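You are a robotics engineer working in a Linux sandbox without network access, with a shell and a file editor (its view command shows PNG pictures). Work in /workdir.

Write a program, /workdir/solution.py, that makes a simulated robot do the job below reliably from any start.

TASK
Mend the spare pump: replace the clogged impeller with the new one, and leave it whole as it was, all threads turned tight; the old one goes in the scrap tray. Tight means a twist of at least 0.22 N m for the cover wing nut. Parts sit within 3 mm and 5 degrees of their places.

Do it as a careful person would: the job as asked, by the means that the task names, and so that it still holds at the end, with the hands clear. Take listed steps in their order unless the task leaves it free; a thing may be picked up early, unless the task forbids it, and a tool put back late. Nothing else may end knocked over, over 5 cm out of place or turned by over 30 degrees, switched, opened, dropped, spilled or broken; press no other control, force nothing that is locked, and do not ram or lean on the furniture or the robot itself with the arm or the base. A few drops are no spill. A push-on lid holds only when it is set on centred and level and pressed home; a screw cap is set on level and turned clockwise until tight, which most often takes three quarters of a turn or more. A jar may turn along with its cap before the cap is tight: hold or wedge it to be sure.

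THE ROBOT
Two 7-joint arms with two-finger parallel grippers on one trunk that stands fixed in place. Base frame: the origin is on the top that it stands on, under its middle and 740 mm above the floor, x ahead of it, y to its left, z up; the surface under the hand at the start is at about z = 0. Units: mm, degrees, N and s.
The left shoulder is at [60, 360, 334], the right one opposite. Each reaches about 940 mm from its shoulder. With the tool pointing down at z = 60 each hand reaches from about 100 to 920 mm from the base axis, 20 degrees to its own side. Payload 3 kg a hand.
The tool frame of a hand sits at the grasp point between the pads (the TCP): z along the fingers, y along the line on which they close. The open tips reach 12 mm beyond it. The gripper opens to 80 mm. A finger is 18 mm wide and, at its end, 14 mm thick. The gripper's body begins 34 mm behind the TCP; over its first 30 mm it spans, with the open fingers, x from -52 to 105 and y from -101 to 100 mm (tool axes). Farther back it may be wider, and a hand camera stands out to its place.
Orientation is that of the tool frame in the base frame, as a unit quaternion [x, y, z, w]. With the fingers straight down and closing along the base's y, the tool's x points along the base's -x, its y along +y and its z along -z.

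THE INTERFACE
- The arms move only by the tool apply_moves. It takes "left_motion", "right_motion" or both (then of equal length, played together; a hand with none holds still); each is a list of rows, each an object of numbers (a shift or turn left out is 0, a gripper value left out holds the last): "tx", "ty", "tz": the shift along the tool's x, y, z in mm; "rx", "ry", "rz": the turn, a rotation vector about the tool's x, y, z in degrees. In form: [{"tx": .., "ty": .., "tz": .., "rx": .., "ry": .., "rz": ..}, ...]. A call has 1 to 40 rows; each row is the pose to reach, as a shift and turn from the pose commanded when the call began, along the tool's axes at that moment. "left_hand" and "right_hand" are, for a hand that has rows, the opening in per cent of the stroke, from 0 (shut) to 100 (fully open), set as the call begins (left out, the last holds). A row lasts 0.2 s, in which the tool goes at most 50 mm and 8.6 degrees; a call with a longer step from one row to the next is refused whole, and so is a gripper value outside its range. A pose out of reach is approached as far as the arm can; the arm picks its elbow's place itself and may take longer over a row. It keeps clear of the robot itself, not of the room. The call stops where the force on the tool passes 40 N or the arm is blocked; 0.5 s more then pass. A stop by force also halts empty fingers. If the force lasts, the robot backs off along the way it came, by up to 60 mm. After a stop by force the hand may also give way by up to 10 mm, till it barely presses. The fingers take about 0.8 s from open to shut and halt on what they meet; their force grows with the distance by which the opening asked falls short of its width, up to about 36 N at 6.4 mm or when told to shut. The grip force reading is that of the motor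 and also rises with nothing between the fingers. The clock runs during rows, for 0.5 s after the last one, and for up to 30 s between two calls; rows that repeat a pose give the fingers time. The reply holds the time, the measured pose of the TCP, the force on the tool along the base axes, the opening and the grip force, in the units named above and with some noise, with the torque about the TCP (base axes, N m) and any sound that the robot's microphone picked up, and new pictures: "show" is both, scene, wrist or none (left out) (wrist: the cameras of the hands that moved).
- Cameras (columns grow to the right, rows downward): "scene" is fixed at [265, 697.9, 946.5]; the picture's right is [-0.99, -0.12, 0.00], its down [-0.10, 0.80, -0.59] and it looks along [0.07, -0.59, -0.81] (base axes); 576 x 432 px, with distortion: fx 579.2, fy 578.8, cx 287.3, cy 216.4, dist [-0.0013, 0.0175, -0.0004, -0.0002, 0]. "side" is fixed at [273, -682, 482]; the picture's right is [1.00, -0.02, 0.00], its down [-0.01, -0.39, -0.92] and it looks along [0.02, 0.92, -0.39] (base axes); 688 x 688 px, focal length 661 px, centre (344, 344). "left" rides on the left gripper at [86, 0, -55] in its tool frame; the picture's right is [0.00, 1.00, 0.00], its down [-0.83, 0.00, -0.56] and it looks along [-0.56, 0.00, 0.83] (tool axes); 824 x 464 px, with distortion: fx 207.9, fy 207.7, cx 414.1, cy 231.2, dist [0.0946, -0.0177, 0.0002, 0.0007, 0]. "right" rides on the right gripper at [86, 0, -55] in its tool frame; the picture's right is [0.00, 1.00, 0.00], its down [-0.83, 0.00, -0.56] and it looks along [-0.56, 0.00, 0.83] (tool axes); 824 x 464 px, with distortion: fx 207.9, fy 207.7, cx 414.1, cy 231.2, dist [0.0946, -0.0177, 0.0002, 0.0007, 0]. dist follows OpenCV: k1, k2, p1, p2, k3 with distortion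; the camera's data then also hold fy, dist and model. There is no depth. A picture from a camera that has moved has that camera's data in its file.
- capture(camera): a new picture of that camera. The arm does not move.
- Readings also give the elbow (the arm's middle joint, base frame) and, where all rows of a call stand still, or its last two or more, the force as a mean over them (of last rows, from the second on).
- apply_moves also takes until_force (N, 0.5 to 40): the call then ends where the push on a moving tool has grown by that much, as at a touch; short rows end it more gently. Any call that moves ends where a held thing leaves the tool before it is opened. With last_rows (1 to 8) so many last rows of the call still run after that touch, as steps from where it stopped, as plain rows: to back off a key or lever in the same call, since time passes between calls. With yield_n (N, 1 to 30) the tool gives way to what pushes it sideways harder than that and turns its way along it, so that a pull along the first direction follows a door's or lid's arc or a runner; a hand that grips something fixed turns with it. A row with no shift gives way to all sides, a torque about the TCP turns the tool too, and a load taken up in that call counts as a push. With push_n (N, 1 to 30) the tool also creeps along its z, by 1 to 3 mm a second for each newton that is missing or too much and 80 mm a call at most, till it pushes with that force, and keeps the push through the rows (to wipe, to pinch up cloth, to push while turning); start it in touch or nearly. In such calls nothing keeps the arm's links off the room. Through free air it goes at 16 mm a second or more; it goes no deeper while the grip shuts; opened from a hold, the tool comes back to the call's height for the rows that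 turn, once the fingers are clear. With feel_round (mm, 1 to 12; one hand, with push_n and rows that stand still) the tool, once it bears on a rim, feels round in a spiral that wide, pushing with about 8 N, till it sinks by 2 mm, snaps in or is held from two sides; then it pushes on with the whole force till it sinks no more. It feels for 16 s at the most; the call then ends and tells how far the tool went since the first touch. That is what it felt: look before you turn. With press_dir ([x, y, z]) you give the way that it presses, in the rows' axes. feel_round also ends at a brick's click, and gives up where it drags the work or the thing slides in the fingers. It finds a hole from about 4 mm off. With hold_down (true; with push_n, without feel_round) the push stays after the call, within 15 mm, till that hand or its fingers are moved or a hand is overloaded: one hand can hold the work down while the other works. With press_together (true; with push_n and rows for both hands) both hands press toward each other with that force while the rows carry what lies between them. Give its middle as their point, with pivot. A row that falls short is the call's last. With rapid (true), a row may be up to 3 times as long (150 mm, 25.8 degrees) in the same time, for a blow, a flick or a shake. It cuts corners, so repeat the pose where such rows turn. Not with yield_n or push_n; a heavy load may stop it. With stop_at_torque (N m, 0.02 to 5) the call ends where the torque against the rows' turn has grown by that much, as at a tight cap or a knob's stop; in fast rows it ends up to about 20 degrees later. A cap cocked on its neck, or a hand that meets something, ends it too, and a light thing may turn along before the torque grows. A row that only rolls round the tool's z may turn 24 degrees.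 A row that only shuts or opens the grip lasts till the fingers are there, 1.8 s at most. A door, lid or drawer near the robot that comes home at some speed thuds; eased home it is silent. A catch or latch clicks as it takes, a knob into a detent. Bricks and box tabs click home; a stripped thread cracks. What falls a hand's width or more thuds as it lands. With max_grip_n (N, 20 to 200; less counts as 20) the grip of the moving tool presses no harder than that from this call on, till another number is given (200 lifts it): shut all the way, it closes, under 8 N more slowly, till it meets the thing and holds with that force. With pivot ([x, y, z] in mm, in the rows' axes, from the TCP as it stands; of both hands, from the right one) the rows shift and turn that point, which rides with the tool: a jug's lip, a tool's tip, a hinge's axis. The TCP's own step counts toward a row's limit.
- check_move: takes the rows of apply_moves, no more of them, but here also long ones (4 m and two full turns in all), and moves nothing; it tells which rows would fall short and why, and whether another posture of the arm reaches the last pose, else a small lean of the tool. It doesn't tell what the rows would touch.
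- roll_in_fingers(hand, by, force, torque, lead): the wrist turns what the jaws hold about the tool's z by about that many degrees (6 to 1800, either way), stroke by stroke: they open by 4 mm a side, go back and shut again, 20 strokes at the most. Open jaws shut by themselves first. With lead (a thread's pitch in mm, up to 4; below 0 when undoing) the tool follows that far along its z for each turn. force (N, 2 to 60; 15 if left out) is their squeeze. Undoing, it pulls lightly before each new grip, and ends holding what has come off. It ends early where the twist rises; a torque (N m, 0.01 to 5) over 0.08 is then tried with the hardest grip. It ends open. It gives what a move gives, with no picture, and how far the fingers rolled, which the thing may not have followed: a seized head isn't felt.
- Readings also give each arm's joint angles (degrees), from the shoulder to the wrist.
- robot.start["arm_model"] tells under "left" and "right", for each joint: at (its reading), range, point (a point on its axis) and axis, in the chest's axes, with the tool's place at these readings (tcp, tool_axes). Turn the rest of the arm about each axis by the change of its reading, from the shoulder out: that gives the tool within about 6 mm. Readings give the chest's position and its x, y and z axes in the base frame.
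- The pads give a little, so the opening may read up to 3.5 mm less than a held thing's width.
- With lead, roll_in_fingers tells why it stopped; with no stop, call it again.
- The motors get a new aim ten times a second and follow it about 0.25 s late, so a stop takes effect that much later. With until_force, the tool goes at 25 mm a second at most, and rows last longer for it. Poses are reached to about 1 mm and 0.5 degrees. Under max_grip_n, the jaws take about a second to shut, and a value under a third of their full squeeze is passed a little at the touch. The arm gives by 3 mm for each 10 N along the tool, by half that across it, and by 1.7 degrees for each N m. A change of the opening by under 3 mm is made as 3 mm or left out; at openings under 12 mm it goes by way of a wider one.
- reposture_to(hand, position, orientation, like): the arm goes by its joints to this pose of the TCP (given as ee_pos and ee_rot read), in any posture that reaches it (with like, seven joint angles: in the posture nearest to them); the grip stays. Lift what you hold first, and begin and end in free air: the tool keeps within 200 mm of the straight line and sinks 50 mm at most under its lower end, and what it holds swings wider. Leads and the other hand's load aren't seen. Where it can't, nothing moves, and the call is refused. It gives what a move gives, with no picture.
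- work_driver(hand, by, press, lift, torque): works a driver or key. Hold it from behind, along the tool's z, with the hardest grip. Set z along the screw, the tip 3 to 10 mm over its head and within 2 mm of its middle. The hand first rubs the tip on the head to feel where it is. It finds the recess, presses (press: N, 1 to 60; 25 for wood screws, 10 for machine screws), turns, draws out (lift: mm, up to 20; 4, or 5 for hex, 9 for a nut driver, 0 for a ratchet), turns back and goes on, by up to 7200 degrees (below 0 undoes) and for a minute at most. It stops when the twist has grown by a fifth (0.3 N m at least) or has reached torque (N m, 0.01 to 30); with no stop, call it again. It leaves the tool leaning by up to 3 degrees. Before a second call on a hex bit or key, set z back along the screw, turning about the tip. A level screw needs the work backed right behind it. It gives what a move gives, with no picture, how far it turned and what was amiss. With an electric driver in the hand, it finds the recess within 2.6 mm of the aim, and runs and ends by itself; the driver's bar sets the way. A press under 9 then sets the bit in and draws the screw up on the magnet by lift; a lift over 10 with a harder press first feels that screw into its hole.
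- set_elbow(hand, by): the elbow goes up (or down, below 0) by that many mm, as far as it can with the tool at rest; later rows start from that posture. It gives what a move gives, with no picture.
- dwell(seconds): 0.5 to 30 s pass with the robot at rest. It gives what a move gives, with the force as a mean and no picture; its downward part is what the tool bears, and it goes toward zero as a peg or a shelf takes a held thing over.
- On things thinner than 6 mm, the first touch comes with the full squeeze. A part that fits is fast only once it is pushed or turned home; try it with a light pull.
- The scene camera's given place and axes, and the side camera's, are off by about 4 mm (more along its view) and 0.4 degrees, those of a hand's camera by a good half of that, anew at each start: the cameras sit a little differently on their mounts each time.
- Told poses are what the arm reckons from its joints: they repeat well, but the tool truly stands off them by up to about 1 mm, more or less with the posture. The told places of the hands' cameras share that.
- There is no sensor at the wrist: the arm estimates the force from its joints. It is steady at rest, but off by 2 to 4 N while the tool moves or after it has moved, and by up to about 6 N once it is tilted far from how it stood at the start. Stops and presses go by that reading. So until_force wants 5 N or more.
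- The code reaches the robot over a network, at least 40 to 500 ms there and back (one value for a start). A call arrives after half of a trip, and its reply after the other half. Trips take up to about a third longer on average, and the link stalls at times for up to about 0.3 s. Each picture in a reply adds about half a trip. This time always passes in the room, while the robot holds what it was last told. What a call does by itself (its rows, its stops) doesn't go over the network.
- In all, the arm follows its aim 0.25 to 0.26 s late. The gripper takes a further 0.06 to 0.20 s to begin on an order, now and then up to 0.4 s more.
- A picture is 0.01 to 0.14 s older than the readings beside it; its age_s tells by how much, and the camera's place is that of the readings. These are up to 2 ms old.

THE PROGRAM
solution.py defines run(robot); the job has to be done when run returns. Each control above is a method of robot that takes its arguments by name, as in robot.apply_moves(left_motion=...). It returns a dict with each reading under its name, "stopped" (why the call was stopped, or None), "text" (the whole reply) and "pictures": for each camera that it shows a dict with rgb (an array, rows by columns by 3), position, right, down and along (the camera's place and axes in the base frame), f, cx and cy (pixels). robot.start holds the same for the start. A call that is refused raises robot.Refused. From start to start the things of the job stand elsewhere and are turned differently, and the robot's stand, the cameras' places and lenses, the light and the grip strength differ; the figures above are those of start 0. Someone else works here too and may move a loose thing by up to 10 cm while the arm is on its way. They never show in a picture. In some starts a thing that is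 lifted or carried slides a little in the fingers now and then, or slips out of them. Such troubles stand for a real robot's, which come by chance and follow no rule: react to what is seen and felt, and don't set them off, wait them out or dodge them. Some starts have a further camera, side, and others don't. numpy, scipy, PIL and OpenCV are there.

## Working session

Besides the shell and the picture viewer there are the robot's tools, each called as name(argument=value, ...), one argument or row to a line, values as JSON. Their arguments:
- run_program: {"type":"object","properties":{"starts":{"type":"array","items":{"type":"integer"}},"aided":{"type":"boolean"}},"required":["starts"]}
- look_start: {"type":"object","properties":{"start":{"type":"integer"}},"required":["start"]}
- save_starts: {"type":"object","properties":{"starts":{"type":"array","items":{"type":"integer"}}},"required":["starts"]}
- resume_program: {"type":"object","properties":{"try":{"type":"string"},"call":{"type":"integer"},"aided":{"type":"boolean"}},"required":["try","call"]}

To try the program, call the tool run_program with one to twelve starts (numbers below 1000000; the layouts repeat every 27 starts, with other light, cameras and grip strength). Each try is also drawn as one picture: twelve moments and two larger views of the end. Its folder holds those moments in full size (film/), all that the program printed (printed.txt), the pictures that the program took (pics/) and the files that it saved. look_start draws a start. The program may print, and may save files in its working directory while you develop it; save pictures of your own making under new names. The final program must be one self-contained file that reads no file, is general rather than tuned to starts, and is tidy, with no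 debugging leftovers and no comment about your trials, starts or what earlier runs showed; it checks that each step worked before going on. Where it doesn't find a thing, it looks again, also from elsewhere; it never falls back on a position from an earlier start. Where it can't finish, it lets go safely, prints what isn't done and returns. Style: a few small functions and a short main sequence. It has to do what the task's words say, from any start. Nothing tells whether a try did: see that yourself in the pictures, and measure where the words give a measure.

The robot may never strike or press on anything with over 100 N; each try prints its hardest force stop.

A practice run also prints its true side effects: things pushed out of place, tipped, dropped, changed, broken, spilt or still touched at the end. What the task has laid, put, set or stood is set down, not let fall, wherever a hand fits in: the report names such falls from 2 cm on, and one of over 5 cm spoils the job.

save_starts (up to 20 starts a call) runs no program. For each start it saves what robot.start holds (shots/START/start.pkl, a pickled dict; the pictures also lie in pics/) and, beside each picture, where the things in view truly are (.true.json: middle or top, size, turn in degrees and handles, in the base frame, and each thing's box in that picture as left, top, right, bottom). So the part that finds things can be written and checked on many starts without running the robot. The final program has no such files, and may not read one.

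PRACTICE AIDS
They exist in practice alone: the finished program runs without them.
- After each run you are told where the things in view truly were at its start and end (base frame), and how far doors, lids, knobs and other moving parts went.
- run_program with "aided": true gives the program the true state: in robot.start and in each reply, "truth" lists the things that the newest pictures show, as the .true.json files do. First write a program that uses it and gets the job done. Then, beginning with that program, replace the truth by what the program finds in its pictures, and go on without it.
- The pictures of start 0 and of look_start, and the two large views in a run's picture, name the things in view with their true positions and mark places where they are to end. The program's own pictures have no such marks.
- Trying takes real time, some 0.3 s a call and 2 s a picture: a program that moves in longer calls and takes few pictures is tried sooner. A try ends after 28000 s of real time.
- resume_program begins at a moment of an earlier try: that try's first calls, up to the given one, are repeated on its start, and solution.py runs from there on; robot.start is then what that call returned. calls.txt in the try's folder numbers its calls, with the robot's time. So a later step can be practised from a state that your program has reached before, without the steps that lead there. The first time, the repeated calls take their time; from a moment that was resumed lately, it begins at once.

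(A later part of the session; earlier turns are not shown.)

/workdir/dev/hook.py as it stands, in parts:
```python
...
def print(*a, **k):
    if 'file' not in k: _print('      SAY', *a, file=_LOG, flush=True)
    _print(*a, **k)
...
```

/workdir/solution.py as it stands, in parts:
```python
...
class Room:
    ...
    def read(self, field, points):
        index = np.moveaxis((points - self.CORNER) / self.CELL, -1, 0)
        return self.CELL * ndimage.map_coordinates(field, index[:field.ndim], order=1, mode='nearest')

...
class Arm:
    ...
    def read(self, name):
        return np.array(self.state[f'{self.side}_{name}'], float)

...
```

View /workdir/runs/061_start415/film.png

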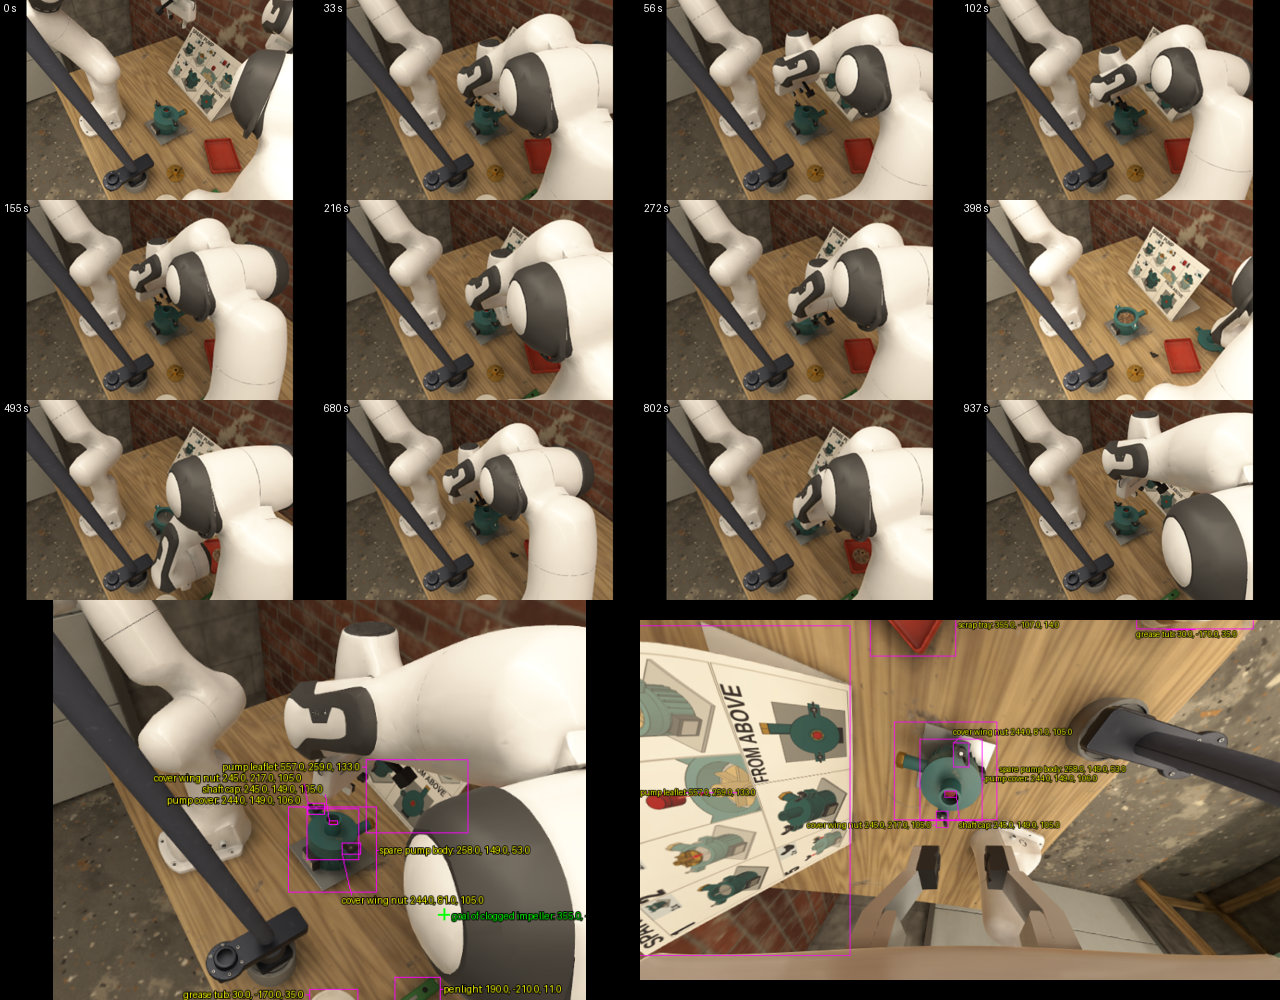

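run_program(
  starts=[420,421,422,423,424,425,426],
)

```text
start 420: the program ran to its end; ended at 941 s after 478 calls; force stops 0; side effects: none; picture: runs/062_start420/film.png
truly, at the start (base frame, mm): new impeller middle [116.0, 108.0, 15.0], turned 43.0 degrees; pump cover middle [295.0, 200.0, 106.0], turned -90.0 degrees; shaft cap middle [295.0, 200.0, 105.0], turned -90.0 degrees; cover wing nut middle [295.0, 268.0, 105.0], turned -90.0 degrees; cover wing nut middle [295.0, 132.0, 105.0], turned -90.0 degrees; scrap top [421.0, -31.0, 4.0], turned -98.0 degrees; pump leaflet middle [614.0, 195.0, 133.0], turned -93.0 degrees; scrap tray middle [421.0, -31.0, 14.0], turned -98.0 degrees; spare pump body middle [308.0, 200.0, 53.0], turned -90.0 degrees
truly, at the end (base frame, mm): new impeller middle [294.0, 199.0, 81.0], turned -90.0 degrees; pump cover middle [294.0, 199.0, 106.0], turned -90.0 degrees; shaft cap middle [294.0, 199.0, 105.0], turned -104.0 degrees; cover wing nut middle [294.0, 267.0, 105.0], turned 140.0 degrees; cover wing nut middle [294.0, 131.0, 105.0], turned -54.0 degrees; clogged impeller middle [422.0, -30.0, 19.0], turned -135.0 degrees; scrap top [421.0, -31.0, 4.0], turned -98.0 degrees; spare pump body middle [308.0, 199.0, 53.0], turned -90.0 degrees; scrap tray middle [421.0, -31.0, 14.0], turned -98.0 degrees; pump leaflet middle [614.0, 195.0, 133.0], turned -93.0 degrees; penlight middle [240.0, -160.0, 11.0], turned 1.0 degrees; grease tub middle [80.0, -120.0, 35.0], turned -86.0 degrees

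start 421: the program ran to its end; ended at 879 s after 518 calls; force stops 0; side effects: none; picture: runs/062_start421/film.png
truly, at the start (base frame, mm): new impeller middle [99.0, -2.0, 15.0], turned -4.0 degrees; pump cover middle [295.0, 200.0, 106.0], turned -90.0 degrees; shaft cap middle [295.0, 200.0, 105.0], turned -90.0 degrees; cover wing nut middle [295.0, 268.0, 105.0], turned -90.0 degrees; cover wing nut middle [295.0, 132.0, 105.0], turned -90.0 degrees; scrap top [410.0, -9.0, 4.0], turned -41.0 degrees; pump leaflet middle [667.0, 191.0, 133.0], turned -85.0 degrees; scrap tray middle [410.0, -9.0, 14.0], turned -41.0 degrees; spare pump body middle [308.0, 200.0, 53.0], turned -90.0 degrees
truly, at the end (base frame, mm): new impeller middle [295.0, 199.0, 81.0], turned -151.0 degrees; pump cover middle [295.0, 200.0, 106.0], turned -90.0 degrees; shaft cap middle [295.0, 200.0, 105.0], turned -84.0 degrees; cover wing nut middle [295.0, 268.0, 105.0], turned 129.0 degrees; cover wing nut middle [295.0, 132.0, 105.0], turned -39.0 degrees; clogged impeller middle [410.0, -9.0, 19.0], turned -90.0 degrees; scrap top [410.0, -9.0, 4.0], turned -41.0 degrees; spare pump body middle [309.0, 199.0, 53.0], turned -90.0 degrees; scrap tray middle [410.0, -9.0, 14.0], turned -41.0 degrees; penlight middle [240.0, -160.0, 11.0], turned 1.0 degrees; grease tub middle [80.0, -120.0, 35.0], turned -86.0 degrees; pump leaflet middle [667.0, 191.0, 133.0], turned -85.0 degrees

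start 422: the program ran to its end; ended at 999 s after 499 calls; force stops 0; side effects: none; picture: runs/062_start422/film.png
truly, at the start (base frame, mm): new impeller middle [141.0, -20.0, 15.0], turned 98.0 degrees; pump cover middle [295.0, 150.0, 106.0], turned -90.0 degrees; shaft cap middle [295.0, 150.0, 105.0], turned -90.0 degrees; cover wing nut middle [295.0, 218.0, 105.0], turned -90.0 degrees; cover wing nut middle [295.0, 82.0, 105.0], turned -90.0 degrees; scrap top [353.0, -82.0, 4.0], turned -86.0 degrees; pump leaflet middle [658.0, 193.0, 133.0], turned -94.0 degrees; spare pump body middle [308.0, 150.0, 53.0], turned -90.0 degrees; scrap tray middle [353.0, -82.0, 14.0], turned -86.0 degrees
truly, at the end (base frame, mm): new impeller middle [295.0, 150.0, 81.0], turned -30.0 degrees; pump cover middle [295.0, 150.0, 106.0], turned -90.0 degrees; shaft cap middle [295.0, 150.0, 105.0], turned -55.0 degrees; cover wing nut middle [295.0, 218.0, 105.0], turned 129.0 degrees; cover wing nut middle [295.0, 82.0, 105.0], turned -48.0 degrees; clogged impeller middle [354.0, -81.0, 19.0], turned -60.0 degrees; scrap top [354.0, -82.0, 4.0], turned -85.0 degrees; spare pump body middle [308.0, 150.0, 53.0], turned -90.0 degrees; scrap tray middle [354.0, -82.0, 14.0], turned -85.0 degrees; penlight middle [240.0, -210.0, 11.0], turned 1.0 degrees; grease tub middle [80.0, -170.0, 35.0], turned -86.0 degrees; pump leaflet middle [658.0, 193.0, 133.0], turned -94.0 degrees

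start 423: the program ran to its end; ended at 966 s after 510 calls; force stops 0; side effects: none; picture: runs/062_start423/film.png
truly, at the start (base frame, mm): new impeller middle [85.0, 133.0, 15.0], turned 31.0 degrees; pump cover middle [245.0, 150.0, 106.0], turned -90.0 degrees; shaft cap middle [245.0, 150.0, 105.0], turned -90.0 degrees; cover wing nut middle [245.0, 218.0, 105.0], turned -90.0 degrees; cover wing nut middle [245.0, 82.0, 105.0], turned -90.0 degrees; scrap top [347.0, -90.0, 4.0], turned -84.0 degrees; pump leaflet middle [544.0, 104.0, 133.0], turned -92.0 degrees; scrap tray middle [347.0, -90.0, 14.0], turned -84.0 degrees
truly, at the end (base frame, mm): new impeller middle [245.0, 150.0, 81.0], turned 90.0 degrees; pump cover middle [246.0, 150.0, 106.0], turned -90.0 degrees; shaft cap middle [245.0, 150.0, 105.0], turned -44.0 degrees; cover wing nut middle [245.0, 218.0, 105.0], turned 121.0 degrees; cover wing nut middle [245.0, 82.0, 105.0], turned -38.0 degrees; clogged impeller middle [350.0, -89.0, 19.0], turned -135.0 degrees; scrap top [347.0, -90.0, 4.0], turned -84.0 degrees; spare pump body middle [258.0, 150.0, 53.0], turned -90.0 degrees; scrap tray middle [347.0, -90.0, 14.0], turned -84.0 degrees; pump leaflet middle [544.0, 104.0, 133.0], turned -92.0 degrees; penlight middle [190.0, -210.0, 11.0], turned 1.0 degrees; grease tub middle [30.0, -170.0, 35.0], turned -86.0 degrees

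start 424: the program ran to its end; ended at 969 s after 485 calls; force stops 0; side effects: none; picture: runs/062_start424/film.png
truly, at the start (base frame, mm): new impeller middle [134.0, 89.0, 15.0], turned -1.0 degrees; pump cover middle [295.0, 200.0, 106.0], turned -90.0 degrees; shaft cap middle [295.0, 200.0, 105.0], turned -90.0 degrees; cover wing nut middle [295.0, 268.0, 105.0], turned -90.0 degrees; cover wing nut middle [295.0, 132.0, 105.0], turned -90.0 degrees; scrap top [267.0, -25.0, 4.0], turned -72.0 degrees; pump leaflet middle [538.0, 298.0, 133.0], turned -85.0 degrees; spare pump body middle [308.0, 200.0, 53.0], turned -90.0 degrees
truly, at the end (base frame, mm): new impeller middle [294.0, 200.0, 81.0], turned -90.0 degrees; pump cover middle [295.0, 201.0, 106.0], turned -90.0 degrees; shaft cap middle [295.0, 200.0, 105.0], turned -93.0 degrees; cover wing nut middle [295.0, 268.0, 105.0], turned 109.0 degrees; cover wing nut middle [295.0, 132.0, 105.0], turned -48.0 degrees; clogged impeller middle [268.0, -25.0, 19.0], turned -90.0 degrees; scrap top [267.0, -25.0, 4.0], turned -72.0 degrees; spare pump body middle [308.0, 200.0, 53.0], turned -90.0 degrees; scrap tray middle [267.0, -25.0, 14.0], turned -72.0 degrees; pump leaflet middle [538.0, 298.0, 133.0], turned -85.0 degrees; penlight middle [240.0, -160.0, 11.0], turned 1.0 degrees; grease tub middle [80.0, -120.0, 35.0], turned -86.0 degrees

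start 425: the program ran to its end; ended at 871 s after 525 calls; force stops 0; side effects: none; picture: runs/062_start425/film.png
truly, at the start (base frame, mm): new impeller middle [283.0, 391.0, 15.0], turned 68.0 degrees; pump cover middle [295.0, 200.0, 106.0], turned -90.0 degrees; shaft cap middle [295.0, 200.0, 105.0], turned -90.0 degrees; cover wing nut middle [295.0, 268.0, 105.0], turned -90.0 degrees; cover wing nut middle [295.0, 132.0, 105.0], turned -90.0 degrees; scrap top [263.0, -27.0, 4.0], turned -76.0 degrees; pump leaflet middle [588.0, 293.0, 133.0], turned -86.0 degrees
truly, at the end (base frame, mm): new impeller middle [295.0, 200.0, 81.0], turned 90.0 degrees; pump cover middle [295.0, 200.0, 106.0], turned -90.0 degrees; shaft cap middle [295.0, 200.0, 105.0], turned -73.0 degrees; cover wing nut middle [295.0, 268.0, 105.0], turned -47.0 degrees; cover wing nut middle [295.0, 132.0, 105.0], turned -45.0 degrees; clogged impeller middle [263.0, -26.0, 19.0], turned -105.0 degrees; scrap top [263.0, -27.0, 4.0], turned -76.0 degrees; spare pump body middle [308.0, 200.0, 53.0], turned -90.0 degrees; scrap tray middle [263.0, -27.0, 14.0], turned -76.0 degrees; pump leaflet middle [588.0, 293.0, 133.0], turned -86.0 degrees; penlight middle [240.0, -160.0, 11.0], turned 1.0 degrees; grease tub middle [80.0, -120.0, 35.0], turned -86.0 degrees
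Trouble: a part slipped out of the fingers

start 426: the program ran to its end; ended at 875 s after 486 calls; force stops 0; side effects: none; picture: runs/062_start426/film.png
truly, at the start (base frame, mm): new impeller middle [101.0, 132.0, 15.0], turned -164.0 degrees; pump cover middle [245.0, 200.0, 106.0], turned -90.0 degrees; shaft cap middle [245.0, 200.0, 105.0], turned -90.0 degrees; cover wing nut middle [245.0, 268.0, 105.0], turned -90.0 degrees; cover wing nut middle [245.0, 132.0, 105.0], turned -90.0 degrees; scrap top [322.0, -37.0, 4.0], turned -92.0 degrees; pump leaflet middle [598.0, 201.0, 133.0], turned -104.0 degrees; scrap tray middle [322.0, -37.0, 14.0], turned -92.0 degrees; spare pump body middle [258.0, 200.0, 53.0], turned -90.0 degrees
truly, at the end (base frame, mm): new impeller middle [246.0, 200.0, 81.0], turned 29.0 degrees; pump cover middle [245.0, 200.0, 106.0], turned -90.0 degrees; shaft cap middle [246.0, 199.0, 105.0], turned -100.0 degrees; cover wing nut middle [246.0, 267.0, 105.0], turned 138.0 degrees; cover wing nut middle [245.0, 131.0, 105.0], turned -51.0 degrees; clogged impeller middle [322.0, -36.0, 19.0], turned -121.0 degrees; scrap top [322.0, -37.0, 4.0], turned -92.0 degrees; spare pump body middle [259.0, 199.0, 53.0], turned -90.0 degrees; scrap tray middle [322.0, -37.0, 14.0], turned -92.0 degrees; pump leaflet middle [598.0, 201.0, 133.0], turned -104.0 degrees; penlight middle [190.0, -160.0, 11.0], turned 1.0 degrees; grease tub middle [30.0, -120.0, 35.0], turned -86.0 degrees
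```

```bash
cd /workdir && cmp solution.py dev/solution_060.py && echo same && wc -l solution.py && python3 -c "import ast;ast.parse(open('solution.py').read());print('parses')" && grep -nE "open\(|truth|pickle|imwrite|np\.load|np\.save|__import__" solution.py; grep -nE "^(import|from) " solution.py; grep -n -A40 "^def run" solution.py
```

```text
same
1287 solution.py
parses
6:from contextlib import suppress
7:from functools import cached_property
9:import cv2
10:import numpy as np
11:from scipy import ndimage
12:from scipy.spatial.transform import Rotation
1276:def run(robot):
1277-    bench = Bench(robot)
1278-    steps = [(choose_arm,), (measure_pump,), (find, bench.tray), (lay_ready, bench.new),
1279-             *[(remove, part) for part in (*bench.nuts, bench.cover, bench.cap)],
1280-             (scrap, bench.old), (mount, bench.new), (press_on, bench.cap), (mount, bench.cover),
1281-             *[(screw_on, nut) for nut in bench.nuts]]
1282-    while steps and attempt(bench, *steps[0]):
1283-        steps.pop(0)
1284-    steps += [(tighten, nut) for nut in bench.nuts if steps or not attempt(bench, tighten, nut)]
1285-    attempt(bench, withdraw)
1286-    for step, *parts in steps:
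1287-        print('Not done:', step.__name__.replace('_', ' '), *[part.name for part in parts])
```

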